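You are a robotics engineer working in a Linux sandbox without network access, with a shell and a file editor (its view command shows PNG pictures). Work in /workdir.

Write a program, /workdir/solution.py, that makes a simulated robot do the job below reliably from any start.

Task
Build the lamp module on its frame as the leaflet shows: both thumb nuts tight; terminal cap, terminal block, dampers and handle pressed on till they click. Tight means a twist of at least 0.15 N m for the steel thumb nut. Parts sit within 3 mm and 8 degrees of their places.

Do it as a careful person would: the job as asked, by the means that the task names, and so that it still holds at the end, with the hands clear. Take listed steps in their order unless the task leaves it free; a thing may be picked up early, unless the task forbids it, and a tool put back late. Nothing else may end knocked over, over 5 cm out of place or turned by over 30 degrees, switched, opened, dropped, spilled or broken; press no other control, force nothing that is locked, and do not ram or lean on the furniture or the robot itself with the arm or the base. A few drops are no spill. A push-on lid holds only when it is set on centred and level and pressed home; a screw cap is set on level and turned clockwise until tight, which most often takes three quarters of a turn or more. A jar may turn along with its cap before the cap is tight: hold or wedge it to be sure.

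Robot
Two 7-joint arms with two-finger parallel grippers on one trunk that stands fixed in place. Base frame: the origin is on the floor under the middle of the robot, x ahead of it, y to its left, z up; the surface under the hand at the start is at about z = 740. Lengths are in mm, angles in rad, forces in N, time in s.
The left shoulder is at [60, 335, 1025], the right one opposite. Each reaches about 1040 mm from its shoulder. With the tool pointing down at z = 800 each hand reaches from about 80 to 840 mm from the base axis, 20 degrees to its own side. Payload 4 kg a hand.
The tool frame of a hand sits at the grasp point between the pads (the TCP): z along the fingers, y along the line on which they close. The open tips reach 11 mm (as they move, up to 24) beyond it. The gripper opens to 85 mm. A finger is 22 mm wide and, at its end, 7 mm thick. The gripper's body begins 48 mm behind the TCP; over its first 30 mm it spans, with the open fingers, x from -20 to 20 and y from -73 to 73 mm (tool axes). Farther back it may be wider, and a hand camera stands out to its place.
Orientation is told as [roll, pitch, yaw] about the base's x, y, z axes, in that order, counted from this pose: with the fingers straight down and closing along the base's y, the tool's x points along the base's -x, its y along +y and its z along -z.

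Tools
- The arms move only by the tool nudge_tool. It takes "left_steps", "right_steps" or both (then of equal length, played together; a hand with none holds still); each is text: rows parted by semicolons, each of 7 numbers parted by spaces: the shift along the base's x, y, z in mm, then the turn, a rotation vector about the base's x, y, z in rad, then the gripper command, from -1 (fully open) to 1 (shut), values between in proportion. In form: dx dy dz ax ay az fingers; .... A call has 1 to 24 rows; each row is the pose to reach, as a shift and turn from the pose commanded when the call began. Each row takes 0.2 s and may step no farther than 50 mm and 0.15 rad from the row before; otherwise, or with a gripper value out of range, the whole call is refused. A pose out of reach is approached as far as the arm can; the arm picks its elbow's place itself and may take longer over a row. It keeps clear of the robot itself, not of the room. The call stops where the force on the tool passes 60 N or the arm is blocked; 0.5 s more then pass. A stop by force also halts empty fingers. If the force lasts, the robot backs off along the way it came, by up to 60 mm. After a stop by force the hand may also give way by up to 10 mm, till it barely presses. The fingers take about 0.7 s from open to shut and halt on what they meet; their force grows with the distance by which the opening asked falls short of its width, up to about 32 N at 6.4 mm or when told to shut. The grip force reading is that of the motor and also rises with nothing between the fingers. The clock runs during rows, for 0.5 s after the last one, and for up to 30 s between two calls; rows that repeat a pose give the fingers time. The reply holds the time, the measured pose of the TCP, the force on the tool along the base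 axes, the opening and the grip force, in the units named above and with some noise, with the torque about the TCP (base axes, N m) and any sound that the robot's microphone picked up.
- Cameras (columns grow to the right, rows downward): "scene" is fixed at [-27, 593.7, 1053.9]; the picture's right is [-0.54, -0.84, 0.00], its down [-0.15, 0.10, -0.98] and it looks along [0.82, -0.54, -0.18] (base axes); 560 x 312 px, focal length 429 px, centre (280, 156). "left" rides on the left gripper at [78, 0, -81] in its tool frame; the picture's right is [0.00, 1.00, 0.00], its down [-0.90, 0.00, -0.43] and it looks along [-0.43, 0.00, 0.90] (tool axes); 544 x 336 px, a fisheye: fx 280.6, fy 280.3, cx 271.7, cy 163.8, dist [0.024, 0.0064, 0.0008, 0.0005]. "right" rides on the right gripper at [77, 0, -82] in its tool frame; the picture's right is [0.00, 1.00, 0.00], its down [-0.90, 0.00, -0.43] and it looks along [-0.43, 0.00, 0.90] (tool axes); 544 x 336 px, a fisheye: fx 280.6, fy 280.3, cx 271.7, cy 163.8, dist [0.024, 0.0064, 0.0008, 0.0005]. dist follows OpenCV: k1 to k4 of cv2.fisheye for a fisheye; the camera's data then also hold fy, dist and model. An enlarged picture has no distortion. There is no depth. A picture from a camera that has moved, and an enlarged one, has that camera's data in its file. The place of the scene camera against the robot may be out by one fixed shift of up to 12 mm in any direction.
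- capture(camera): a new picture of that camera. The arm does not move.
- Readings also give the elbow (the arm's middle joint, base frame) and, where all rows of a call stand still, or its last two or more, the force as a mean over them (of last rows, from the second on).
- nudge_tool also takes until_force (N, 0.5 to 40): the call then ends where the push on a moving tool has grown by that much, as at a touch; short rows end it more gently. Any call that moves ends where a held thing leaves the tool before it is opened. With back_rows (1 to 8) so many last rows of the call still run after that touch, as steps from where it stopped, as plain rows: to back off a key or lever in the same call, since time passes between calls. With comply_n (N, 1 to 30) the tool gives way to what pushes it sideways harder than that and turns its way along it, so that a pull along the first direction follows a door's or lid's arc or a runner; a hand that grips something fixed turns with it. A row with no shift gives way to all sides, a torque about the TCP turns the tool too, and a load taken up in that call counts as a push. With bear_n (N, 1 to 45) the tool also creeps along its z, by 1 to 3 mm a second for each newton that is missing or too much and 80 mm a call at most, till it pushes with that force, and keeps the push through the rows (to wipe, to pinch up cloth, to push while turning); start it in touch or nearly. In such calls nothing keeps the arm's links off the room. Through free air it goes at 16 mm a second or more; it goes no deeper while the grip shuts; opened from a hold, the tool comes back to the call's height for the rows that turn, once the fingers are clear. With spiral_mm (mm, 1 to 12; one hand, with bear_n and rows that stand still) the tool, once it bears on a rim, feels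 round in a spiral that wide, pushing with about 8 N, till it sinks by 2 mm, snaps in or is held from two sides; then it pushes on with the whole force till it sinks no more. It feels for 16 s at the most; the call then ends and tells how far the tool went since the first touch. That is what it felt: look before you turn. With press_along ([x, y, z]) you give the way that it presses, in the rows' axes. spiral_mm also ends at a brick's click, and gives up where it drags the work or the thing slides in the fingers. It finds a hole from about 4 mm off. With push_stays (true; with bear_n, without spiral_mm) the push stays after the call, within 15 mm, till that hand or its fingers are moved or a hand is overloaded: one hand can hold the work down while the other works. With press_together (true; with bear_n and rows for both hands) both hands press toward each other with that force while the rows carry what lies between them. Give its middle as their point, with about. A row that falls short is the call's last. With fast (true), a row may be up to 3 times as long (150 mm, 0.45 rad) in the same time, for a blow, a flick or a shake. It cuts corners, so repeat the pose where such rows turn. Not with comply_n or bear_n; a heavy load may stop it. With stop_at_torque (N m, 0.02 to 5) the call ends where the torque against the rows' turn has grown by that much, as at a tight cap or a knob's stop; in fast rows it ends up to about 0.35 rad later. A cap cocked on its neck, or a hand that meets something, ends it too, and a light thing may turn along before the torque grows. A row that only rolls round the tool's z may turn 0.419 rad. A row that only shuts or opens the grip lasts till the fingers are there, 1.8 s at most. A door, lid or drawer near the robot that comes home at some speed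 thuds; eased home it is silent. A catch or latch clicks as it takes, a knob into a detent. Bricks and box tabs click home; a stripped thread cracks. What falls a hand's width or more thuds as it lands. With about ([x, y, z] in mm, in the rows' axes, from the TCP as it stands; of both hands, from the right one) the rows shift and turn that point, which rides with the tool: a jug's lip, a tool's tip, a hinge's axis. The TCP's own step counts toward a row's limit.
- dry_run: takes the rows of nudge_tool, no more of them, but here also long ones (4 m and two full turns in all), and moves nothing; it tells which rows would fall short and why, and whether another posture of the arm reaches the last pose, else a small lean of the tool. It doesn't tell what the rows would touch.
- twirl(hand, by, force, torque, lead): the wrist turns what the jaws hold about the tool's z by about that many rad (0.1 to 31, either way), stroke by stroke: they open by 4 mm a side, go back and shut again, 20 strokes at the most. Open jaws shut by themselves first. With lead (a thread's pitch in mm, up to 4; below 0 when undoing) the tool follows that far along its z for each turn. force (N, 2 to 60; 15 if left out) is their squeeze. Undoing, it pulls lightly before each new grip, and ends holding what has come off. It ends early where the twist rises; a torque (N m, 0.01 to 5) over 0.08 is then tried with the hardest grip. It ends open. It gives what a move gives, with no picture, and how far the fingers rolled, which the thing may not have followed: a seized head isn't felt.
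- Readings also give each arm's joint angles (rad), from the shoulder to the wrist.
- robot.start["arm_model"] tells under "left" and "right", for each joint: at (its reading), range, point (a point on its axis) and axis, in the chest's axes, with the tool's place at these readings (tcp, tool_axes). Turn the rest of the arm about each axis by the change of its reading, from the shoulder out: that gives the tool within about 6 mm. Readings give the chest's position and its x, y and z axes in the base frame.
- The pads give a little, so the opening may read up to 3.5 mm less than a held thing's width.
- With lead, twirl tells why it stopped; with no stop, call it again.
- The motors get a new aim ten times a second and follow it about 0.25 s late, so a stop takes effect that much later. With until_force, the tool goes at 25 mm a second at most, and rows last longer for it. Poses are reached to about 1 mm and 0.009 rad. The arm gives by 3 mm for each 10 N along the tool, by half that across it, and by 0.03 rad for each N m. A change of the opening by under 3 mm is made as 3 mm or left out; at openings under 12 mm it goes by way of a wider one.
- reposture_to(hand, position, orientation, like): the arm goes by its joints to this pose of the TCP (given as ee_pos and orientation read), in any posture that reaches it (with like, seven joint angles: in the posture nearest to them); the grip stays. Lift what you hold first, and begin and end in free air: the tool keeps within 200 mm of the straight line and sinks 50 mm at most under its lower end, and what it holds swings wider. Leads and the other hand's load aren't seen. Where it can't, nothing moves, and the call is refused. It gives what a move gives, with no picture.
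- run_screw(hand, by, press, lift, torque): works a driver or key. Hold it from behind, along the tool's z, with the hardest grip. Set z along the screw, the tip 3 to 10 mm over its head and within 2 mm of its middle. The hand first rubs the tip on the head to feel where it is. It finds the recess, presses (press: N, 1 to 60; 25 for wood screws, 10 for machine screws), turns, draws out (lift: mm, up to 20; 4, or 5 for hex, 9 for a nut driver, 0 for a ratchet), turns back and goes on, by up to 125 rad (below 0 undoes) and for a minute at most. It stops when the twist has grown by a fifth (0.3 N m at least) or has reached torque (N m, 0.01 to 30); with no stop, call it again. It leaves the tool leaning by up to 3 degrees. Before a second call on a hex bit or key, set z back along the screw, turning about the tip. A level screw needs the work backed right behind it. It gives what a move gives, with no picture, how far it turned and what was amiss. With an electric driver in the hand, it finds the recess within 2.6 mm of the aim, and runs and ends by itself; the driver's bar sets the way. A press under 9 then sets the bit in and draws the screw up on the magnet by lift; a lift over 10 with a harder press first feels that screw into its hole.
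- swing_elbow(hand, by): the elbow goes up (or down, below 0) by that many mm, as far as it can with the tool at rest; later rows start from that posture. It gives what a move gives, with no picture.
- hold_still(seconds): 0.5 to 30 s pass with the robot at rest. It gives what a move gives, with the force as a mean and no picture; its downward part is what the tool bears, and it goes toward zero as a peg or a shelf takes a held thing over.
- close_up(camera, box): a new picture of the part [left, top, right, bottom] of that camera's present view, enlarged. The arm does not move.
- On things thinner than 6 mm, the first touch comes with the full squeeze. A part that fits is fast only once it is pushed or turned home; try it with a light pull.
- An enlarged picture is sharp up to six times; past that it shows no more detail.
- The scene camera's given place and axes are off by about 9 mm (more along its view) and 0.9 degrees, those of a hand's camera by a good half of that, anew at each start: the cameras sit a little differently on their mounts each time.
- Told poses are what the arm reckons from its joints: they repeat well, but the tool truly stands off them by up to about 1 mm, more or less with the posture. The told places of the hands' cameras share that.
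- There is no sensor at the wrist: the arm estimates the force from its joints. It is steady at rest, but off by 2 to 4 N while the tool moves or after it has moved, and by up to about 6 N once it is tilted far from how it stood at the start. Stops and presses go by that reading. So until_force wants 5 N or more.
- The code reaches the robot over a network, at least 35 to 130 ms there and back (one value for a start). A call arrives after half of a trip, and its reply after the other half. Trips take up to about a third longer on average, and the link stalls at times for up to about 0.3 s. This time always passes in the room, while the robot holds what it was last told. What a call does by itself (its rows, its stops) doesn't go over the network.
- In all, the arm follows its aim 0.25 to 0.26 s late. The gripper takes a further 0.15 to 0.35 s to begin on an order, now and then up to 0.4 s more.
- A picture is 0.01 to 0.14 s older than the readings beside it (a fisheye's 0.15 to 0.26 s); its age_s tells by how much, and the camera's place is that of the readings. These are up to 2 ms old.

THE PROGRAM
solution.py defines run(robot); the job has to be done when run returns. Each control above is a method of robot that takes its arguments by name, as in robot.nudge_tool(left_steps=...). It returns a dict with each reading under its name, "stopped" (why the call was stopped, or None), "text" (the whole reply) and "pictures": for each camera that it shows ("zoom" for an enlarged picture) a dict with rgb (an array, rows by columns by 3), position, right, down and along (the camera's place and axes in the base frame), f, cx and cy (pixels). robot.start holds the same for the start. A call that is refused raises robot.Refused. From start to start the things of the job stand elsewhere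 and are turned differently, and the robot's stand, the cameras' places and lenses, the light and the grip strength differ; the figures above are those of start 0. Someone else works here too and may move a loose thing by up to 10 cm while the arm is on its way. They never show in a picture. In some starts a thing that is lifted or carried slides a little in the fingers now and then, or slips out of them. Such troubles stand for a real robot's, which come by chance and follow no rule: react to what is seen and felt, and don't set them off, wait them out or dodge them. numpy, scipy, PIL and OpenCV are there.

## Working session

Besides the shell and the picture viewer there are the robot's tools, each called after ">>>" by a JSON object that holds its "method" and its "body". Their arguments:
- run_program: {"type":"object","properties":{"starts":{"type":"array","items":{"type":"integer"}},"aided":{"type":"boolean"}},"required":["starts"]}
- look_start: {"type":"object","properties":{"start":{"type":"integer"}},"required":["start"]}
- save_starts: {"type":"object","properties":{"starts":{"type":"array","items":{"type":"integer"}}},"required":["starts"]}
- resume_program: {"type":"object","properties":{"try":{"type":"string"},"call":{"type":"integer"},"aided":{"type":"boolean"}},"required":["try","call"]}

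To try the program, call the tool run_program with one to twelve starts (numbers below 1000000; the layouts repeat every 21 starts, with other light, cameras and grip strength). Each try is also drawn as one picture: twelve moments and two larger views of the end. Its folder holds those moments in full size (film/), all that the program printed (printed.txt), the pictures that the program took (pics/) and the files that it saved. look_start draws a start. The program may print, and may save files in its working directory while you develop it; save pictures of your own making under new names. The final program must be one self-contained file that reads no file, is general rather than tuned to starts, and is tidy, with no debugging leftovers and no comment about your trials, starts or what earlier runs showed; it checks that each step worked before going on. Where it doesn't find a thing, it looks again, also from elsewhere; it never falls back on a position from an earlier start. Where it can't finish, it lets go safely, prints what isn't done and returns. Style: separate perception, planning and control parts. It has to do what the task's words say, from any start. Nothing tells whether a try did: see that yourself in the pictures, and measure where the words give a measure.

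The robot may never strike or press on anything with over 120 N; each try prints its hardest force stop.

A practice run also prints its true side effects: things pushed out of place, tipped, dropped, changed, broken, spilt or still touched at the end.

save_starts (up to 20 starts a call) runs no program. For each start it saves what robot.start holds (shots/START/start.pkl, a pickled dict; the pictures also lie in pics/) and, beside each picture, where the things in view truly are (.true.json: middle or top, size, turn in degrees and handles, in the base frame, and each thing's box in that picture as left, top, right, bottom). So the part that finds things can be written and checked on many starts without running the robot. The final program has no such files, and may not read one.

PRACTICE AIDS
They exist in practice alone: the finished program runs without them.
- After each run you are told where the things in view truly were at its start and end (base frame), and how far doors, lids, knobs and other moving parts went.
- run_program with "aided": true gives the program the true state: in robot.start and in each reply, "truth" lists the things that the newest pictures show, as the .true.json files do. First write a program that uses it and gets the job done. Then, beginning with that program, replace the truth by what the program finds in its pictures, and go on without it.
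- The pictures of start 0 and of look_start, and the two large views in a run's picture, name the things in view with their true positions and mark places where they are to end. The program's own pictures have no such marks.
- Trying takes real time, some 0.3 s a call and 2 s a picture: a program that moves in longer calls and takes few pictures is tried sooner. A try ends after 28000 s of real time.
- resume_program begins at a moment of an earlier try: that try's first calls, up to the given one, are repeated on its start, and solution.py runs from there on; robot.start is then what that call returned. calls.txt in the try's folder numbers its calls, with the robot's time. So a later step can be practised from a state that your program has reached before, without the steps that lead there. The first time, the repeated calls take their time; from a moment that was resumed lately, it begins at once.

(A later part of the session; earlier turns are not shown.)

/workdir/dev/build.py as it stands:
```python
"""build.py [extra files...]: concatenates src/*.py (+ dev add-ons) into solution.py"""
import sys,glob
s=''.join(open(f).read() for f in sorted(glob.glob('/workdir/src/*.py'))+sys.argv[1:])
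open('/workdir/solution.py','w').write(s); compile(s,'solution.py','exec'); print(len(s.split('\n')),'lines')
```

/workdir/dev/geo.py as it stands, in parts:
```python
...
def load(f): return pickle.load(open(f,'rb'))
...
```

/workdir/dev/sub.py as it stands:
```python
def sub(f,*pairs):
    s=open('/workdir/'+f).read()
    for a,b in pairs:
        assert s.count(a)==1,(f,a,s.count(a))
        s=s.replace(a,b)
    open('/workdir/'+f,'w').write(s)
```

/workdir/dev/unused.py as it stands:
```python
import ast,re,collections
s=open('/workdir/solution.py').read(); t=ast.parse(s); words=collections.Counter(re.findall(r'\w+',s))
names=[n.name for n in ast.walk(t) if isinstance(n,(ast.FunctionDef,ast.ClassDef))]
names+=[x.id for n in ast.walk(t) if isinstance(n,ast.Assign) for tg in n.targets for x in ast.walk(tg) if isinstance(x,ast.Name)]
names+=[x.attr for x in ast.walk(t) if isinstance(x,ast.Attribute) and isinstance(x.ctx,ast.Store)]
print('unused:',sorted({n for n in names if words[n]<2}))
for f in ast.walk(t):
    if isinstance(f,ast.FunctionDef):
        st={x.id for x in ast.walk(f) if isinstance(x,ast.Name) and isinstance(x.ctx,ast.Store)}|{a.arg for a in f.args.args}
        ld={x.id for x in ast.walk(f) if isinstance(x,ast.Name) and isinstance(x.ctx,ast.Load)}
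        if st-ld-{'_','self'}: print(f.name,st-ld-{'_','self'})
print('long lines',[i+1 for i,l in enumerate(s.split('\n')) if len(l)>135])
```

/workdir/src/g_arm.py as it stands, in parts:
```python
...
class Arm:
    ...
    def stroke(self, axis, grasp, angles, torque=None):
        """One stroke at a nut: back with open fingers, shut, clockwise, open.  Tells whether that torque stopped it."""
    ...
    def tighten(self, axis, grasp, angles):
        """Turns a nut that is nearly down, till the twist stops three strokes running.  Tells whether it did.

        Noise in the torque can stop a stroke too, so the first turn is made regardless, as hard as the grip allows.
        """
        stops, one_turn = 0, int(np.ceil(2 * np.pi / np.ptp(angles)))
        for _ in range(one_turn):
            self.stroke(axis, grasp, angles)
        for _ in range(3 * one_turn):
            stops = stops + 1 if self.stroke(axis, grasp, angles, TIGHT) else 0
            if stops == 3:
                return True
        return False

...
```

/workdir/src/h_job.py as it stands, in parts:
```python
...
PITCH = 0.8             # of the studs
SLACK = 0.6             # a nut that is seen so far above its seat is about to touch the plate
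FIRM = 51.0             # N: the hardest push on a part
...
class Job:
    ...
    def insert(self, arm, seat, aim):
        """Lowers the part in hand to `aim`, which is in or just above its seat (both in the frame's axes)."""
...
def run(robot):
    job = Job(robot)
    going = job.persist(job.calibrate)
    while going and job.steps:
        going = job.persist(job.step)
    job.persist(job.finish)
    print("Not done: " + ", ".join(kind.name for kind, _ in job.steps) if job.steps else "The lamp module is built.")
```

```bash
cd /workdir; python3 - <<'E'
import sys; sys.path.insert(0,'dev')
from sub import sub
sub('src/g_arm.py',('''so the first turn is made regardless, as hard as the grip allows.
        """
        stops, one_turn = 0, int(np.ceil(2 * np.pi / np.ptp(angles)))
        for _ in range(one_turn):
            self.stroke(axis, grasp, angles)
        for _ in range(3 * one_turn):
''','''so a good turn is first made regardless, as hard as the grip allows.
        """
        stops, one_turn = 0, 2 * np.pi / np.ptp(angles)
        for _ in range(round(1.3 * one_turn)):
            self.stroke(axis, grasp, angles)
        for _ in range(round(3 * one_turn)):
'''))
sub('src/h_job.py',('SLACK = 0.6 ','SLACK = 0.7 '))
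E
python3 dev/build.py; cat src/a_base.py | head -60; cat src/f_plan.py
```

```text
2201 lines
"""Builds the lamp module on its frame, in the order of the leaflet.

Lengths are in mm, angles in rad, forces in N.  A pose is a 4 x 4 matrix; `a_b` is the pose of b in a's axes.
"""
import contextlib
import dataclasses
import functools
import itertools

import cv2
import numpy as np
from scipy.spatial import ConvexHull, cKDTree
from scipy.spatial.transform import Rotation


class Trouble(Exception):
    """A move or a check went wrong; the step may be tried again."""


# ======================================================================================================
# Geometry
# ======================================================================================================

DOWN = np.diag([-1.0, 1.0, -1.0, 1.0])      # the tool's axes at orientation zero


def pose(shift=(0, 0, 0), turn=(0, 0, 0)):
    """Pose from a shift and a rotation vector."""
    m = np.eye(4)
    m[:3, :3] = cv2.Rodrigues(np.array(turn, float))[0]
    m[:3, 3] = shift
    return m


def poses(values):
    """Poses from rows of three shifts and a rotation vector."""
    m = np.tile(np.eye(4), (len(values), 1, 1))
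    m[:, :3, :3], m[:, :3, 3] = Rotation.from_rotvec(values[:, 3:]).as_matrix(), values[:, :3]
    return m


def upright(x, y, z, yaw=0.0):
    return pose((x, y, z), (0, 0, yaw))


def raised(m, height):
    return pose((0, 0, height)) @ m


def at_least(m, height):
    return raised(m, max(height - m[2, 3], 0))


def inverse(m):
    out = np.eye(4)
    out[:3, :3] = m[:3, :3].T
    out[:3, 3] = -m[:3, :3].T @ m[:3, 3]
    return out




# ======================================================================================================
# Planning: reach, clearance and the choice of a grasp
# ======================================================================================================

SIDES = {"left": 1, "right": -1}
WRIST_LENGTH = 309.5        # from the wrist joint to the TCP
WRIST_REACH = 722.0         # from the shoulder, with the elbow still a little bent
YAW_RANGE = 2.3             # either way from the middle of the last joint's range
MOST_TILT = 0.99            # of the tool from the vertical


def wrist_offset(side, tools):
    return tools[..., :3, 3] - WRIST_LENGTH * tools[..., :3, 2] - [60, 335 * SIDES[side], 1025]


def middle_yaw(side, tools):
    offset = wrist_offset(side, tools)
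    return 2.75 * SIDES[side] + np.arctan2(offset[..., 1], offset[..., 0])


def wrist_roll(side, tools):
    """How far the last joint stands from the middle of its range."""
    return wrap(yaw_of(tools @ DOWN) - middle_yaw(side, tools))


def within_reach(side, tools, reach=WRIST_REACH):
    """Leans tool poses about their TCP until the arm reaches them.  Returns them with the angles that took."""
    tools, total = np.array(tools).reshape(-1, 4, 4), 0.0
    for _ in range(3):
        offset = wrist_offset(side, tools)
        distance = np.linalg.norm(offset, axis=1, keepdims=True)
        axis = np.cross(tools[:, :3, 2], offset / distance)
        turn = axis / ((axis ** 2).sum(1, keepdims=True) + 1e-3) * np.maximum(distance - reach, 0) / WRIST_LENGTH
        tools[:, :3, :3] = Rotation.from_rotvec(turn).as_matrix() @ tools[:, :3, :3]
        total = total + np.linalg.norm(turn, axis=1)
    return tools, total


def posture_costs(side, tools, most_lean):
    """The nearest poses that the arm reaches, and how awkward each is; infinite where it can't be done."""
    distance = np.linalg.norm(wrist_offset(side, tools), axis=-1).ravel()
    reached, lean = within_reach(side, tools)
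    offset, roll = wrist_offset(side, reached), np.abs(wrist_roll(side, reached))
    outward = (reached[:, :2, 2] * offset[:, :2]).sum(1) / np.linalg.norm(offset[:, :2], axis=1)
    cost = (np.clip(distance - 690, 0, 32) / 35) ** 2 + (lean / 0.04) ** 2 + (np.maximum(roll - 1.5, 0) / 1.2) ** 2
    tilt = tilt_of(reached @ DOWN)
    cost += (np.maximum(tilt - 0.65, 0) / 0.2) ** 2
    cost[(lean > most_lean) | (roll > YAW_RANGE) | (outward < -0.4) | (tilt > MOST_TILT)] = np.inf
    return reached.reshape(tools.shape), cost.reshape(tools.shape[:-2])


def wire_points(points, spacing):
    """Points along all edges of a convex solid."""
    corners = ConvexHull(points).simplices
    pairs = np.unique(np.sort(np.vstack([corners[:, :2], corners[:, 1:], corners[:, ::2]]), axis=1), axis=0)
    return np.vstack([np.linspace(a, b, int(norm(b - a) / spacing) + 2) for a, b in points[pairs]])


def thinned(points, spacing):
    return points[np.unique((points / spacing).round(), axis=0, return_index=True)[1]]


@functools.lru_cache(maxsize=64)
def hand_cloud(*gaps):
    """Points that outline the hand at each of these openings, in tool axes."""
    clouds = [wire_points(solid, spacing) for gap in gaps for s in BOTH
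              for solid, spacing in zip(finger_solids(gap, s, corner=0), (2.5, 2.5, 4, 6))]
    return thinned(np.vstack(clouds + [wire_points(solid, 9) for solid in HAND_BODY]), 1.5)


class Relief:
    """The heights of all that stands round a site, grown by several margins."""

    CELL, HALF = 0.5, 160
    MARGINS = ((0.5, 0.5), (1.5, 1.2), (3.0, 1.8), (6.0, 2.4))      # sideways and upward
    COSTS = (0.0, 0.4, 1.5, 4.0, np.inf)                            # by the number of margins broken

    def __init__(self, spot, obstacles):
        self.corner = spot[:2] - self.HALF
        heights = np.full((int(2 * self.HALF / self.CELL),) * 2, TABLE, np.float32)
        for shape, place in obstacles:
            for body, planes in zip(shape.bodies, shape.planes):
                self._raise(heights, apply(place, body), planes @ inverse(place))
        sizes = [2 * int(side / self.CELL) + 1 for side, _ in self.MARGINS]
        self.levels = np.dstack([cv2.dilate(heights, cv2.getStructuringElement(cv2.MORPH_ELLIPSE, (size, size))) + up
                                 for size, (_, up) in zip(sizes, self.MARGINS)])

    def _cells(self, points):
        return np.clip(((points[:, :2] - self.corner) / self.CELL).round().astype(int), 0, int(2 * self.HALF / self.CELL) - 1)

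    def _raise(self, heights, points, planes):
        cells = self._cells(points)
        window = np.s_[cells[:, 0].min():cells[:, 0].max() + 1, cells[:, 1].min():cells[:, 1].max() + 1]
        spots = np.moveaxis(np.mgrid[window], 0, -1) * self.CELL + self.corner
        slant = np.where(np.abs(planes[:, 2]) < 1e-6, 1e-6, planes[:, 2])
        crossing = -(spots @ planes[:, :2].T + planes[:, 3]) / slant
        top, bottom = crossing[..., slant > 0].min(-1), crossing[..., slant < 0].max(-1)
        heights[window] = np.maximum(heights[window], np.where(top > bottom, top, -np.inf))

    def rise_needed(self, points):
        """How far the points have to go up to keep each of the margins."""
        cells = self._cells(points)
        return (self.levels[cells[:, 0], cells[:, 1]] - points[:, 2:]).max(0)

    def cost(self, tool, cloud):
        return self.COSTS[int((self.rise_needed(apply(tool, cloud)) > 0).sum())]


@dataclasses.dataclass
class Grasp:
    """Where the tool stands on a part.  A width of zero is a touch with the shut finger tips."""
    part_tool: np.ndarray
    width: float
    cost: float

    @property
    def open_gap(self):
        return min(max(self.width + 10, 14), 85)

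    @property
    def release_gap(self):
        return max(self.width + 5.4, 13) if self.width else 0


def pad_contacts(faces, lean, tips, pad_half):
    """For finger tips at these places on the faces: the area that a pad covers, how far that lies off centre and up the pad."""
    along = np.arange(-faces.half_length, faces.half_length + 0.1)
    spots = np.array(list(itertools.product(along, [0], np.arange(faces.low + 0.25, faces.high, 0.5))))
    on_pad = (spots - tips[:, None]) @ (pose(turn=(0, lean, 0)) @ DOWN)[:3, :3]
    covered = (np.abs(on_pad[..., 0]) < pad_half) & (on_pad[..., 2] < -0.5) & (on_pad[..., 2] > -36)
    count = covered.sum(1) + 1e-9
    off_centre = np.abs(covered @ spots[:, 0]) + 0.6 * np.abs((covered * on_pad[..., 0]).sum(1))
    return count * 0.5 * max(1, 8 / len(along)), off_centre / count, (covered * -on_pad[..., 2]).max(1)


def grasp_at(faces, lean, tip, cost):
    return Grasp(faces.place @ pose(tip, (0, lean, 0)) @ DOWN @ pose((0, 0, -tip_depth(faces.width))), faces.width, cost)


@functools.lru_cache(maxsize=None)
def grasps_of(kind, most_lean=0.65):
    """The grasps that put enough of the pads on the part.  Deep, central, upright ones that the camera sees from above are best."""
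    found = []
    for faces, lean in itertools.product(kind.faces, grid((most_lean, 0.09))[:, 0]):
        offsets = [0.0] if kind is NUT else grid((faces.half_length + 6, 2 if faces.half_length < 12 else 4))[:, 0]
        tips = np.array(list(itertools.product(offsets, [0], np.arange(faces.high - 3, max(faces.low - 3, faces.high - 19), -1.5))))
        areas, off_centre, depths = pad_contacts(faces, lean, tips, 8.5 if faces.half_length else 6.5)
        costs = 90 / areas + (off_centre / (10 if kind.fastening == "loose" else 5)) ** 2 + (np.maximum(6.5 - depths, 0) / 1.6) ** 2
        costs += 2 * (lean != 0) + (lean / 0.2) ** 2 if kind is NUT else (lean / 0.55) ** 2 + 0.6 * (0.66 - lean) ** 2
        usable = (areas >= 35) & (tips[:, 2] - 11 * abs(np.sin(lean)) >= faces.floor)
        found += [grasp_at(faces, lean, tip, cost) for tip, cost in zip(tips[usable], costs[usable])]
    return found


def regrasps(faces, ends):
    """Grasps from any side, by a corner of the pads if need be, that stay off the bench top at these poses of the part."""
    ends = np.array(ends) @ faces.place
    tips = grid((faces.half_length + 9, 1), (0, 1), (faces.high / 2 + 6, 1)) + (0, 0, faces.high / 2)
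    for lean in np.arange(72) * np.pi / 36:
        if tilt_of(ends @ pose(turn=(0, lean, 0))).max() > MOST_TILT:
            continue
        corners = apply(pose(turn=(0, lean, 0)), box(-11, 11, -faces.width / 2 - 6.6, faces.width / 2 + 6.6, 0, 37))
        room = np.min([apply(end, tips)[:, 2] + (corners @ end[2, :3]).min() for end in ends], 0) - TABLE
        areas, off_centre, _ = pad_contacts(faces, lean, tips, 10.5)
        costs = 40 / areas + (off_centre / 12) ** 2 + 1 / np.maximum(room, 0.5) + 8 * (ends[:, 2, 1] ** 2).sum()
        costs[(areas < 6) | (room < 0.55)] = np.inf
        for _ in range(12):
            best = costs.argmin()
            if costs[best] < np.inf:
                yield grasp_at(faces, lean, tips[best], costs[best])
            costs[np.linalg.norm(tips - tips[best], axis=1) < 3] = np.inf


def pinches(thing):
    """Grasps on any piece of a part that stands out, however it lies.  The fingers close along one of its axes."""
    kind = thing.kind
    cloud = thinned(np.vstack([wire_points(body, 1.0) for body in kind.shape.bodies[:kind.bearing]]) - kind.centre, 0.6)
    ways = [*ALL_ROUND[::1 if kind.is_round else 6], *[pose(turn=(s * np.pi / 2, 0, 0)) for s in BOTH]]
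    for way, lean in itertools.product(ways, np.arange(36) * np.pi / 18):
        axes = pose(kind.centre) @ way @ pose(turn=(0, lean, 0))
        slope = abs((thing.place @ axes)[2, 1])
        if tilt_of(thing.place @ axes @ DOWN) > 0.8:
            continue
        x, y, z = (cloud @ axes[:3, :3]).T
        for across, depth in itertools.product(np.arange(x.min() - 6, x.max() + 6, 3), (2.5, 4, 6, 8, 11, 14)):
            tip = z[np.abs(x - across) < 10.5].min() + depth
            between, round_about = ((np.abs(x - across) < 10.5 + more) & (z < tip - 0.3 + more) for more in (0, 1.5))
            low, high = y[between].min(), y[between].max()
            if not 2.5 < high - low < 70 or np.ptp(y[round_about]) > high - low + 0.7 or depth * slope > 3.5:
                continue
            ends = np.array([np.column_stack([x, z])[between & (np.abs(y - side) < 0.3)].mean(0) for side in (low, high)])
            if norm(ends[0] - ends[1]) < 2 + 0.15 * (high - low):
                yield Grasp(axes @ pose((across, (low + high) / 2, tip - tip_depth(high - low))), round(high - low, 1),
                            (norm(ends.mean(0)) / 15) ** 2 + 12 / (tip - ends[:, 1].max()) ** 0.5 + (slope / 0.4) ** 2)


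def touch(spot, lean, cost):
    """Shut finger tips that lean by so much and bear on a spot with their lowest edge."""
    return Grasp(pose(spot, (0, lean, 0)) @ DOWN @ pose((11 * np.sign(lean), 0, -tip_depth(0))), 0.0, cost)


@dataclasses.dataclass
class Site:
    """Where a grasp has to work: the poses that the part may have there, and what stands round it."""
    places: np.ndarray
    relief: Relief
    is_pick: bool = False
    extra_costs: np.ndarray = 0.0
    sweep: tuple = (0.0,)           # the part is turned through these angles there
    other_hand: cKDTree = None

    def options(self, side, grasps):
        """Tool poses by grasp, place and angle of the sweep; costs by grasp and place."""
        places = self.places[:, None] @ np.array([upright(0, 0, 0, angle) for angle in self.sweep])
        tools = places[None] @ np.array([grasp.part_tool for grasp in grasps])[:, None, None]
        tools, costs = posture_costs(side, tools, 0.14 if self.is_pick else 0.03)
        return tools, costs.max(2) + self.extra_costs

    def crowding(self, tool, cloud):
        cost = self.relief.cost(tool, cloud)
        if self.other_hand is not None and cost < np.inf:
            room = self.other_hand.query(apply(tool, cloud[::5]), distance_upper_bound=50)[0].min()
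            cost += (max(50 - room, 0) / 15) ** 2 if room > 20 else np.inf
        return cost

    def best(self, grasp, tools, costs, bound):
        """The cheapest of one grasp's options once clearance is counted: (cost, number)."""
        cloud = hand_cloud(grasp.width, grasp.open_gap if self.is_pick else grasp.release_gap)
        best = (np.inf, 0)
        for number in np.argsort(costs):
            if costs[number] >= min(bound, best[0]):
                break
            best = min(best, (costs[number] + max(self.crowding(tool, cloud) for tool in tools[number]), number))
        return best


@dataclasses.dataclass
class Plan:
    side: str
    grasp: Grasp
    places: list        # the part's pose at each site
    cost: float

    @property
    def tool(self):
        """The tool's pose at the first site."""
        return within_reach(self.side, self.places[0] @ self.grasp.part_tool)[0][0]


def plan_grasp(grasps, sites, sides=tuple(SIDES)):
    """The best hand and grasp that work at all the sites, or None."""
    plan, bound = None, 40.0
    options = {side: [site.options(side, grasps) for site in sites] for side in sides}
    least = [(grasp.cost + sum(costs[k].min() for _, costs in options[side]), side, k)
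             for side in sides for k, grasp in enumerate(grasps)]
    for cost, side, k in sorted(least):
        if cost >= bound:
            break
        places = []
        for site, (tools, costs) in reversed(list(zip(sites, options[side]))):
            cost -= costs[k].min()
            site_cost, number = site.best(grasps[k], tools[k], costs[k], bound - cost)
            cost += site_cost
            places.insert(0, site.places[number])
            if cost >= bound:
                break
        else:
            plan, bound = Plan(side, grasps[k], places, cost), cost
    return plan


# ======================================================================================================
# Planning: the moves of the job
# ======================================================================================================

HANDY_FRAME = (660, 50, -1.68)      # place and yaw at which both hands reach all of the frame
MOST_SHIFT, MOST_TURN = 36.0, 0.33  # so far the frame may be drawn from where it stood
STROKES = ((0.7, -0.7), (0.7, -0.1), (0.1, -0.7))     # from where to where a nut may be turned with one grip
ALL_ROUND = np.array([upright(0, 0, 0, k * np.pi / 12) for k in range(24)])
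HOLDING_SPOTS = [(-68, 0, FLOOR), (-75, 0, FLOOR), (76, -7.15, 16), (76, -32.85, 16)]


def relief_round(bench, spot, without=None):
    return Relief(spot, bench.solids(spot, without))


def plan_lookout(side, mount, spot, distance=330):
    """A tool pose from which the camera looks down on a spot of the bench, past the fingers."""
    sight = apply(mount, distance * np.array([0, -np.sin(0.27), np.cos(0.27)]))
    for lean in np.arange(0.2, 0.8, 0.05):
        tool = pose(turn=(0, -lean, 0)) @ upright(0, 0, 0, np.pi) @ DOWN
        tool[:3, 3] = (*spot, TABLE) - apply(tool, sight)
        if norm(wrist_offset(side, tool)) < 690:
            break
    return tool


def plan_side_views(mounts, spot):
    """Hands with their poses for slanting looks at a spot, from up to four sides."""
    turns = np.array([pose(turn=(0, -lean, 0)) @ way @ DOWN for lean in (0, 0.2, 0.4, 0.6) for way in ALL_ROUND])
    options = []
    for (side, mount), bearing, slant in itertools.product(mounts.items(), np.arange(24) * np.pi / 12, (0.75, 0.6, 0.45)):
        sight = -(TABLE + 205 - spot[2]) * np.array([np.tan(slant) * np.cos(bearing), np.tan(slant) * np.sin(bearing), 1])
        tools = turns.copy()
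        tools[:, :3, 3] = spot - sight - turns[:, :3, :3] @ mount[:3, 3]
        across, down, along = (sight @ (tools @ mount)[:, :3, :3]).T
        costs = posture_costs(side, tools, 0.0)[1] + (across / along) ** 2 + tilt_of(tools @ DOWN) + 12 * (0.75 - slant)
        costs[(np.abs(across) > 0.7 * along) | (np.abs(down / along + 0.2) > 0.2) | (tools[:, 2, 3] < TABLE + 118)] = np.inf
        options.append((costs.min() + (spot[1] * SIDES[side] < -100), bearing, side, tools[costs.argmin()]))
    chosen = []
    for cost, bearing, side, tool in sorted(options, key=lambda option: option[0]):
        if cost < np.inf and all(abs(wrap(bearing - other[1])) > 1.2 for other in chosen):
            chosen.append((side, bearing, tool))
    return [(side, tool) for side, _, tool in sorted(chosen[:4], key=lambda view: view[:2])]


def footprint(thing, spacing=5):
    corners = cv2.convexHull(thing.points[:, :2].astype(np.float32))[:, 0]
    return np.vstack([np.linspace(a, b, int(norm(b - a) / spacing) + 2) for a, b in zip(corners, np.roll(corners, 1, 0))])


def plan_frame_place(bench):
    """Where to draw the frame so that the hands reach it well, clear of the other things; None if it may stay."""
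    start, yaw = bench.frame.place[:2, 3], yaw_of(bench.frame.place)
    outline = apply(inverse(bench.frame.place), np.insert(footprint(bench.frame), 2, TABLE, 1))
    others = cKDTree(np.vstack([footprint(thing) for thing in bench.loose + [bench.holder] if thing]))

    def cost(change):
        x, y, heading = *(start + change[:2]), yaw + change[2]
        room = min(others.query(apply(upright(*(start + share * change[:2]), 0, yaw + share * change[2]), outline)[:, :2])[0].min()
                   for share in (0.35, 0.7, 1))
        unhandy = (max(x - HANDY_FRAME[0], 0) / 25) ** 2 + ((y - HANDY_FRAME[1]) / 40) ** 2
        unhandy += (wrap(heading - HANDY_FRAME[2], np.pi) / 0.22) ** 2
        return unhandy + (max(30 - room, 0) / 8) ** 2 + 100 * (room < 8) + norm(change[:2]) / 60 + abs(change[2])

    changes = [change for change in grid((MOST_SHIFT, 7), (MOST_SHIFT, 7), (MOST_TURN, 0.11)) if norm(change[:2]) <= MOST_SHIFT]
    best = min(changes, key=cost)
    return upright(*(start + best[:2]), TABLE, yaw + best[2]) if cost(best) < cost(np.zeros(3)) - 1.0 else None


def seat_site(bench, kind, goal, without=None):
    """The ways in which a part may be let go in its seat; the plate also a little above it."""
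    drops = (0, 2, 4, 6) if kind is PLATE else (0,)
    return Site(np.array([raised(goal @ way, drop) for drop in drops for way in kind.turns]),
                relief_round(bench, goal[:3, 3], without), extra_costs=0.3 * np.repeat(drops, kind.ways))


def pick_site(bench, thing):
    return Site(thing.ways, relief_round(bench, thing.middle, thing), is_pick=True)


def plan_transfer(bench, thing, goal):
    """Hand and grasp that take a thing from where it is to the goal, or None."""
    return plan_grasp(grasps_of(thing.kind), [pick_site(bench, thing), seat_site(bench, thing.kind, goal, thing)])


def plan_setting_in(bench, side, load, grasp, goal):
    """Which way round, and how far above its seat, a part is let go that lies so in the hand; None if that grasp won't do."""
    return plan_grasp([Grasp(inverse(load.place), grasp.width, 0.0)], [seat_site(bench, load.kind, goal)], [side])


def free_spots(bench, near, without=None, count=3):
    """Spots on the bench top with room for a hand round them, the handiest first."""
    spots = grid((120, 15), (330, 15)) + (640, 40)
    others = cKDTree(np.vstack([footprint(thing) for thing in bench.things() if thing is not without]))
    room = others.query(spots)[0]
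    frame_outline = footprint(bench.frame).astype(np.float32)
    on_frame = np.array([cv2.pointPolygonTest(frame_outline, tuple(spot), False) >= 0 for spot in spots])
    costs = np.linalg.norm(spots - near[:2], axis=1) + np.maximum(spots[:, 0] - 620, 0)
    costs += 8 * np.maximum(85 - room, 0) + 1e4 * on_frame
    return spots[np.argsort(costs)[:count]]


def resting_sites(bench, thing):
    """Sites at free spots where a part may be put down: first standing, then tipped as it is."""
    for attitude, spot in itertools.product((np.eye(4), pose(turn=turn_of(thing.place))), free_spots(bench, thing.middle, thing)):
        yield Site(upright(*spot, TABLE - thing.kind.lowest(attitude)) @ ALL_ROUND @ attitude, relief_round(bench, spot, thing))


def plan_putting_down(bench, side, held, load, width):
    """Where to put down the part in hand."""
    for site in resting_sites(bench, held):
        plan = plan_grasp([Grasp(inverse(load.place), width, 0.0)], [site], [side])
        if plan:
            return plan.places[0]
    return site.places[0]


def plan_freeing(bench, thing):
    """A move that takes a part from a tight corner to a free spot, or None."""
    pick = Site(thing.place[None], relief_round(bench, thing.middle, thing), is_pick=True)
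    grasps = list(pinches(thing))
    return next(filter(None, (plan_grasp(grasps, [pick, site]) for site in resting_sites(bench, thing))), None) if grasps else None


def plan_relaying(bench, thing):
    """A move to a free spot that stands a part up; failing that, one that lays it handier for the next; or None."""
    kind, pick = thing.kind, pick_site(bench, thing)
    spot = free_spots(bench, thing.middle, thing)[0]
    relief = relief_round(bench, spot, thing)
    for tips in ([STANDING], [tip for tip in kind.tips if tip != OVER]):
        plans = []
        for tip in tips:
            laid = Thing(kind, upright(*spot, TABLE) @ kind.lying(tip))
            grasps = [grasp for faces in kind.faces for ends in itertools.product(thing.ways[:4], laid.ways[:4])
                      for grasp in regrasps(faces, ends)]
            places = np.array([upright(*spot, 0) @ way @ upright(*-spot, 0) @ place
                               for way in ALL_ROUND for place in laid.ways[:4]])
            away = 1 + places[:, 0, 2]      # with its top toward the robot it is easiest to stand up
            plans += [plan_grasp(grasps, [pick, Site(places, relief, extra_costs=4 * away)])] if grasps else []
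        if any(plans):
            return min(filter(None, plans), key=lambda plan: plan.cost)
    return None


def plan_press(bench, thing, goal, sides=tuple(SIDES)):
    """Where shut finger tips press on the top of a part, once that is down in its seat."""
    top = thing.kind.height
    touches = [touch((x, y, top), 0.0, (x / 7) ** 2 + (y / 4) ** 2) for x, y in grid((8, 2), (4, 2))]
    touches += [touch((x, y, top), lean, 0.5 + (x / 2) ** 2 + (y / 4) ** 2 + (lean / 0.4) ** 2)
                for x, y, lean in grid((4, 1), (4, 2), (0.6, 0.1)) if lean]
    site = Site(upright(*thing.place[:2, 3], goal[2, 3]) @ ALL_ROUND, relief_round(bench, thing.middle, thing))
    return plan_grasp(touches, [site], sides)


def plan_turning(bench, nut):
    """The nearer hand's grasp on a nut (or None) and the longest stroke that it can make there."""
    frame = bench.frame.place
    side = "left" if nut.middle[1] > frame[1, 3] else "right"
    places = np.array([upright(*nut.place[:3, 3], yaw_of(frame) + turn) for turn in (0, np.pi)])
    relief = relief_round(bench, nut.middle, nut)
    for strokes in (STROKES[:1], STROKES[1:]):
        plans = [(plan_grasp(grasps_of(NUT), [Site(places, relief, sweep=(*stroke, 0))], [side]), stroke) for stroke in strokes]
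        if any(plan for plan, _ in plans):
            return min(plans, key=lambda pair: pair[0].cost if pair[0] else np.inf)
    return None, None


def plan_holding(bench, turning, stroke):
    """Where the other hand holds down the frame's far end, clear of the hand that turns."""
    frame, cloud = bench.frame.place, hand_cloud(turning.grasp.release_gap)
    swept = np.vstack([apply(turning.places[0] @ upright(0, 0, 0, angle) @ turning.grasp.part_tool, cloud)
                       for angle in np.linspace(*stroke, 7)])
    spots = [spot for spot in HOLDING_SPOTS if spot[0] * (inverse(frame) @ turning.places[0])[0, 3] < 0]
    site = Site(np.array([frame @ pose(spot) @ way for spot in spots for way in ALL_ROUND]),
                relief_round(bench, apply(frame, spots[0])), other_hand=cKDTree(swept))
    touches = [touch((0, 0, 3), lean, (lean / 0.6) ** 2) for lean in grid((0.8, 0.1))[:, 0]]
    return plan_grasp(touches, [site], [side for side in SIDES if side != turning.side])
```

```bash
cd /workdir && python3 dev/build.py && python3 -c "import solution" && python3 dev/unused.py; awk 'length>132' solution.py | wc -l; grep -n "open(\|pickle\|truth\|imwrite\|TODO\|start [0-9]\|run 0" solution.py; grep -n "print(" solution.py; cp solution.py dev/clean_candidate.py; md5sum solution.py
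```

```text
2201 lines
unused: ['run']
long lines []
0
1487:def footprint(thing, spacing=5):
1495:    outline = apply(inverse(bench.frame.place), np.insert(footprint(bench.frame), 2, TABLE, 1))
1496:    others = cKDTree(np.vstack([footprint(thing) for thing in bench.loose + [bench.holder] if thing]))
1535:    others = cKDTree(np.vstack([footprint(thing) for thing in bench.things() if thing is not without]))
1537:    frame_outline = footprint(bench.frame).astype(np.float32)
2107:                print("The fingers slip on the thumb nut before its twist is felt for sure.")
2189:                print(f"Trouble: {trouble}.")
2200:    print("Not done: " + ", ".join(kind.name for kind, _ in job.steps) if job.steps else "The lamp module is built.")
0698d9655db9089eb4977ffe759d84d5  solution.py
```

>>> {"method": "run_program", "body": {"starts": [97,98]}}

```text
start 97: the program ran to its end; ended at 1456 s after 746 calls; force stops 0; side effects: none; picture: runs/035_start97/film.png
truly, at the start (base frame, mm): lamp frame middle [745.0, 73.0, 759.0], turned -116.0 degrees; front glass middle [640.0, 216.0, 745.0], turned -78.0 degrees; vent screen middle [757.0, -83.0, 762.0], turned -6.0 degrees; vent screen middle [753.0, -118.0, 762.0], turned -6.0 degrees; reflector lamp middle [702.0, 222.0, 768.0], turned -88.0 degrees; clamp plate middle [765.0, 348.0, 747.0], turned -102.0 degrees; air duct middle [749.0, -155.0, 764.0], turned -6.0 degrees; hour counter card middle [745.0, -192.0, 762.0], turned -6.0 degrees; steel thumb nut middle [555.0, 257.0, 755.0], turned -91.0 degrees; blue damper middle [611.0, 17.0, 748.0], turned -117.0 degrees; steel thumb nut middle [644.0, 316.0, 755.0], turned -82.0 degrees; blue damper middle [612.0, -156.0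, 748.0], turned -104.0 degrees; terminal cap middle [765.0, 233.0, 748.0], turned -120.0 degrees; terminal block middle [552.0, -110.0, 752.0], turned -53.0 degrees; lamp handle middle [548.0, -161.0, 759.0], turned -96.0 degrees; slotted parts holder middle [751.0, -137.0, 748.0], turned -96.0 degrees
truly, at the end (base frame, mm): lamp frame middle [713.0, 71.0, 759.0], turned -97.0 degrees; front glass middle [713.0, 74.0, 751.0], turned 173.0 degrees; vent screen middle [748.0, 70.0, 760.0], turned -97.0 degrees; vent screen middle [677.0, 79.0, 760.0], turned -97.0 degrees; reflector lamp middle [713.0, 74.0, 788.0], turned -97.0 degrees; clamp plate middle [712.0, 75.0, 774.0], turned 83.0 degrees; air duct middle [706.0, 19.0, 762.0], turned -7.0 degrees; hour counter card middle [683.0, 1.0, 760.0], turned -7.0 degrees; steel thumb nut middle [718.0, 112.0, 784.0], turned 179.0 degrees; blue damper middle [689.0, 132.0, 754.0], turned -49.0 degrees; steel thumb nut middle [708.0, 37.0, 784.0], turned -133.0 degrees; blue damper middle [750.0, 124.0, 754.0], turned -21.0 degrees; terminal cap middle [713.0, 74.0, 816.0], turned 113.0 degrees; terminal block middle [723.0, -4.0, 758.0], turned -97.0 degrees; lamp handle middle [722.0, 144.0, 766.0], turned -97.0 degrees; slotted parts holder middle [751.0, -137.0, 748.0], turned -96.0 degrees
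The lamp module is built.

start 98: the program ran to its end; ended at 1696 s after 880 calls; force stops 0; side effects: none; picture: runs/035_start98/film.png
truly, at the start (base frame, mm): lamp frame middle [693.0, 60.0, 759.0], turned -68.0 degrees; front glass middle [536.0, 129.0, 745.0], turned -107.0 degrees; vent screen middle [741.0, -183.0, 762.0], turned 20.0 degrees; vent screen middle [753.0, -216.0, 762.0], turned 20.0 degrees; reflector lamp middle [751.0, 213.0, 768.0], turned -93.0 degrees; clamp plate middle [747.0, 365.0, 747.0], turned -81.0 degrees; air duct middle [765.0, -252.0, 764.0], turned 20.0 degrees; hour counter card middle [778.0, -287.0, 762.0], turned 20.0 degrees; steel thumb nut middle [545.0, 247.0, 755.0], turned -53.0 degrees; blue damper middle [657.0, -131.0, 748.0], turned -127.0 degrees; steel thumb nut middle [664.0, 379.0, 755.0], turned -84.0 degrees; blue damper middle [580.0, -37.0, 748.0], turned -62.0 degrees; terminal cap middle [699.0, 246.0, 748.0], turned -93.0 degrees; terminal block middle [791.0, -71.0, 752.0], turned -82.0 degrees; lamp handle middle [539.0, -145.0, 759.0], turned -54.0 degrees; slotted parts holder middle [759.0, -235.0, 748.0], turned -70.0 degrees
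truly, at the end (base frame, mm): lamp frame middle [668.0, 57.0, 759.0], turned -85.0 degrees; front glass middle [667.0, 61.0, 751.0], turned -85.0 degrees; vent screen middle [632.0, 57.0, 760.0], turned -84.0 degrees; vent screen middle [703.0, 64.0, 760.0], turned 95.0 degrees; reflector lamp middle [667.0, 61.0, 788.0], turned -85.0 degrees; clamp plate middle [668.0, 60.0, 774.0], turned -85.0 degrees; air duct middle [672.0, 5.0, 762.0], turned -175.0 degrees; hour counter card middle [654.0, -17.0, 760.0], turned -175.0 degrees; steel thumb nut middle [664.0, 99.0, 784.0], turned -126.0 degrees; blue damper middle [693.0, 117.0, 754.0], turned -30.0 degrees; steel thumb nut middle [671.0, 23.0, 784.0], turned -154.0 degrees; blue damper middle [631.0, 111.0, 754.0], turned 20.0 degrees; terminal cap middle [667.0, 61.0, 816.0], turned -133.0 degrees; lamp handle middle [661.0, 130.0, 766.0], turned -84.0 degrees; slotted parts holder middle [759.0, -235.0, 748.0], turned -70.0 degrees
Trouble: the terminal block is not where it was.
The lamp module is built.
```

View /workdir/runs/035_start98/film.png

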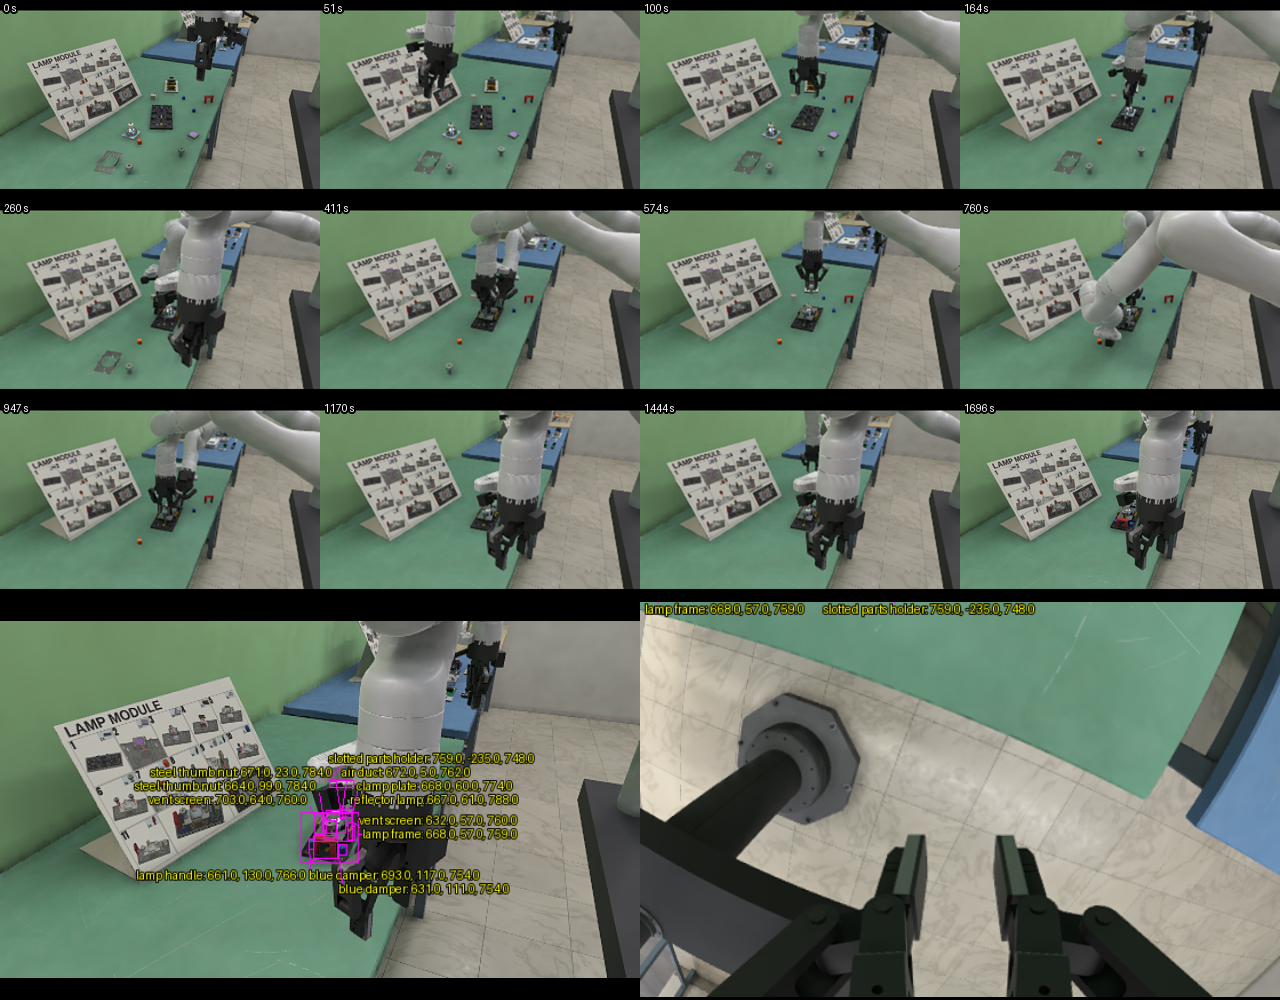

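```bash
cd /workdir && ls runs/035_start98 runs/035_start98/film; ls runs/035_start98/pics | tail -6; grep -c -i "snap" runs/035_start9*/calls.txt; tail -3 runs/035_start98/calls.txt | cut -c1-200; cat dev/mont.py
```

```text
runs/035_start98:
calls.txt
film
film.png
pics
printed.txt
solution.py

runs/035_start98/film:
00_0s.png
01_51s.png
02_100s.png
03_164s.png
04_260s.png
05_411s.png
06_574s.png
07_760s.png
08_947s.png
09_1170s.png
10_1444s.png
11_1696s.png
925_zoom.json
925_zoom.png
944_zoom.json
944_zoom.png
945_zoom.json
945_zoom.png
runs/035_start97/calls.txt:0
runs/035_start98/calls.txt:0
878 1693.1 s close_up
879 1693.6 s close_up
880 1696.4 s nudge_tool
import cv2,numpy as np,sys
out,cols,scale=sys.argv[1],int(sys.argv[2]),float(sys.argv[3])
ims=[cv2.imread(f) for f in sys.argv[4:]]
ims=[cv2.resize(i,None,fx=scale,fy=scale,interpolation=cv2.INTER_AREA if scale<1 else cv2.INTER_CUBIC) for i in ims]
h=max(i.shape[0] for i in ims);w=max(i.shape[1] for i in ims)
rows=(len(ims)+cols-1)//cols
M=np.zeros((rows*h,cols*w,3),np.uint8)
for k,i in enumerate(ims):
    M[k//cols*h:k//cols*h+i.shape[0],k%cols*w:k%cols*w+i.shape[1]]=i
    cv2.putText(M,sys.argv[4+k].split('/')[-1][:-4],(k%cols*w+3,k//cols*h+12),0,0.42,(0,255,255),1)
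cv2.imwrite(out,M)
```

```bash
cd /workdir && cat > dev/last.py <<'E'
# last.py runprefix out cols scale : the last whole-frame close-up of each try
import glob,sys,os,subprocess,shutil
fs=[]
for d in sorted(glob.glob('/workdir/runs/%s*/'%sys.argv[1])):
    p=sorted(glob.glob(d+'pics/*_zoom.png'),key=lambda f:int(os.path.basename(f).split('_')[0]))
    f='/tmp/'+d.split('/')[-2]+'.png'; shutil.copy(p[-2],f); fs.append(f)
subprocess.run(['python3','/workdir/dev/mont.py',*sys.argv[2:5],*fs])
E
python3 dev/last.py 035_ /tmp/m.png 2 1
```

```text
(no output)
```

View /tmp/m.png

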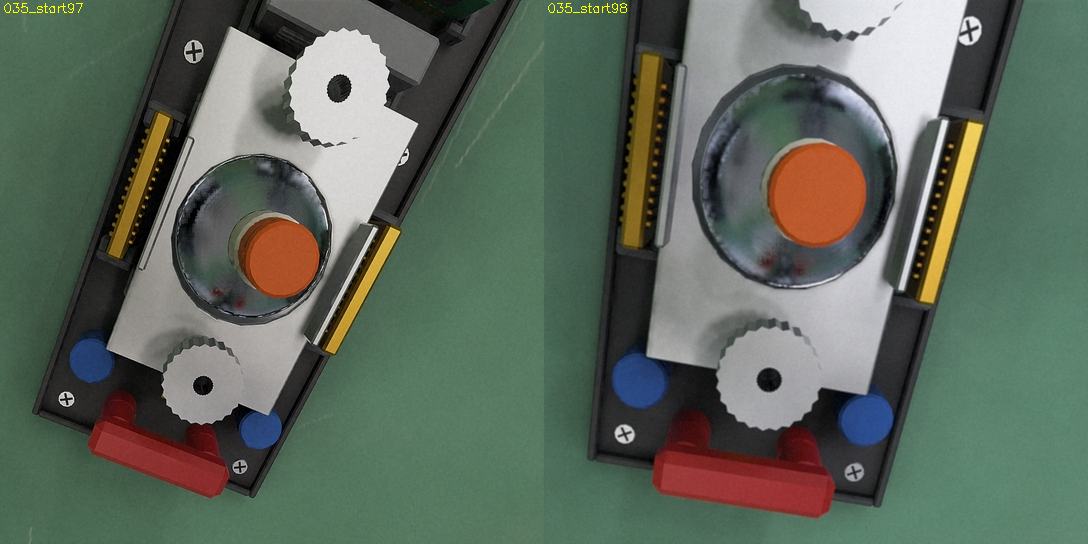

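```bash
cd /workdir && cat > dev/last.py <<'E'
# last.py runprefix out cols scale : the last close-up of each try that looks at the block's end of the frame
import glob,sys,os,subprocess,shutil,json,numpy as np
fs=[]
for d in sorted(glob.glob('/workdir/runs/%s*/'%sys.argv[1])):
    p=sorted(glob.glob(d+'pics/*_zoom.png'),key=lambda f:-int(os.path.basename(f).split('_')[0]))
    n=0
    for f in p:
        j=json.load(open(f[:-3]+'json')); j=j.get('camera',j) if isinstance(j.get('camera'),dict) else j
        c,a=np.array(j['position']),np.array(j['along']); hit=c+a*(750-c[2])/a[2]
        if c[1]<hit[1]+10 and -40<hit[1]<90 and 630<hit[0]<740:
            g='/tmp/%s_%s'%(d.split('/')[-2],os.path.basename(f)); shutil.copy(f,g); fs.append(g); n+=1
            if n==int(sys.argv[5]): break
subprocess.run(['python3','/workdir/dev/mont.py',*sys.argv[2:5],*fs])
E
python3 dev/last.py 035_start98 /tmp/m.png 4 0.5 8
```

```text
(no output)
```

View /tmp/m.png

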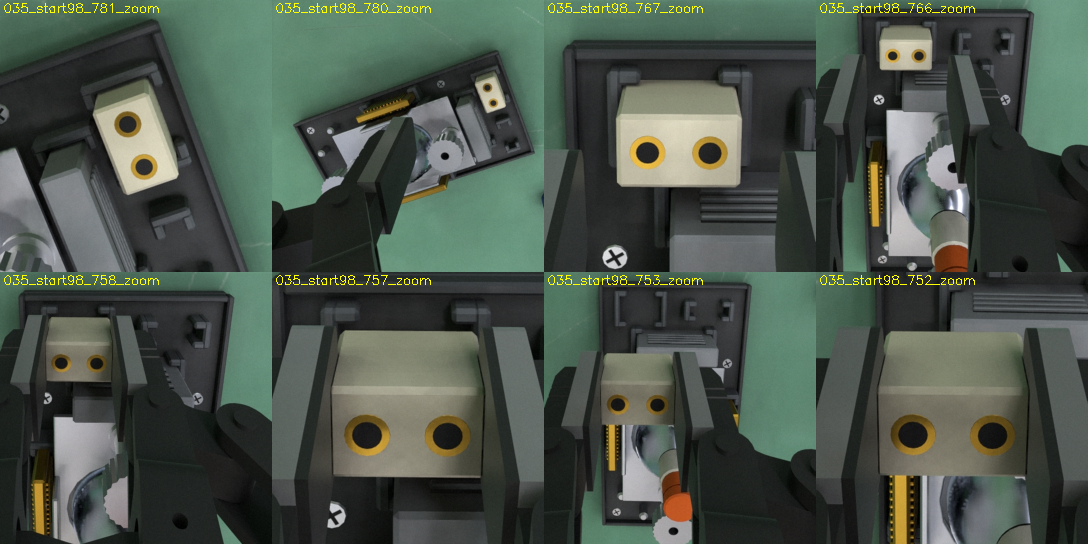

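```bash
cd /workdir; md5sum solution.py
```

```text
0698d9655db9089eb4977ffe759d84d5  solution.py
```

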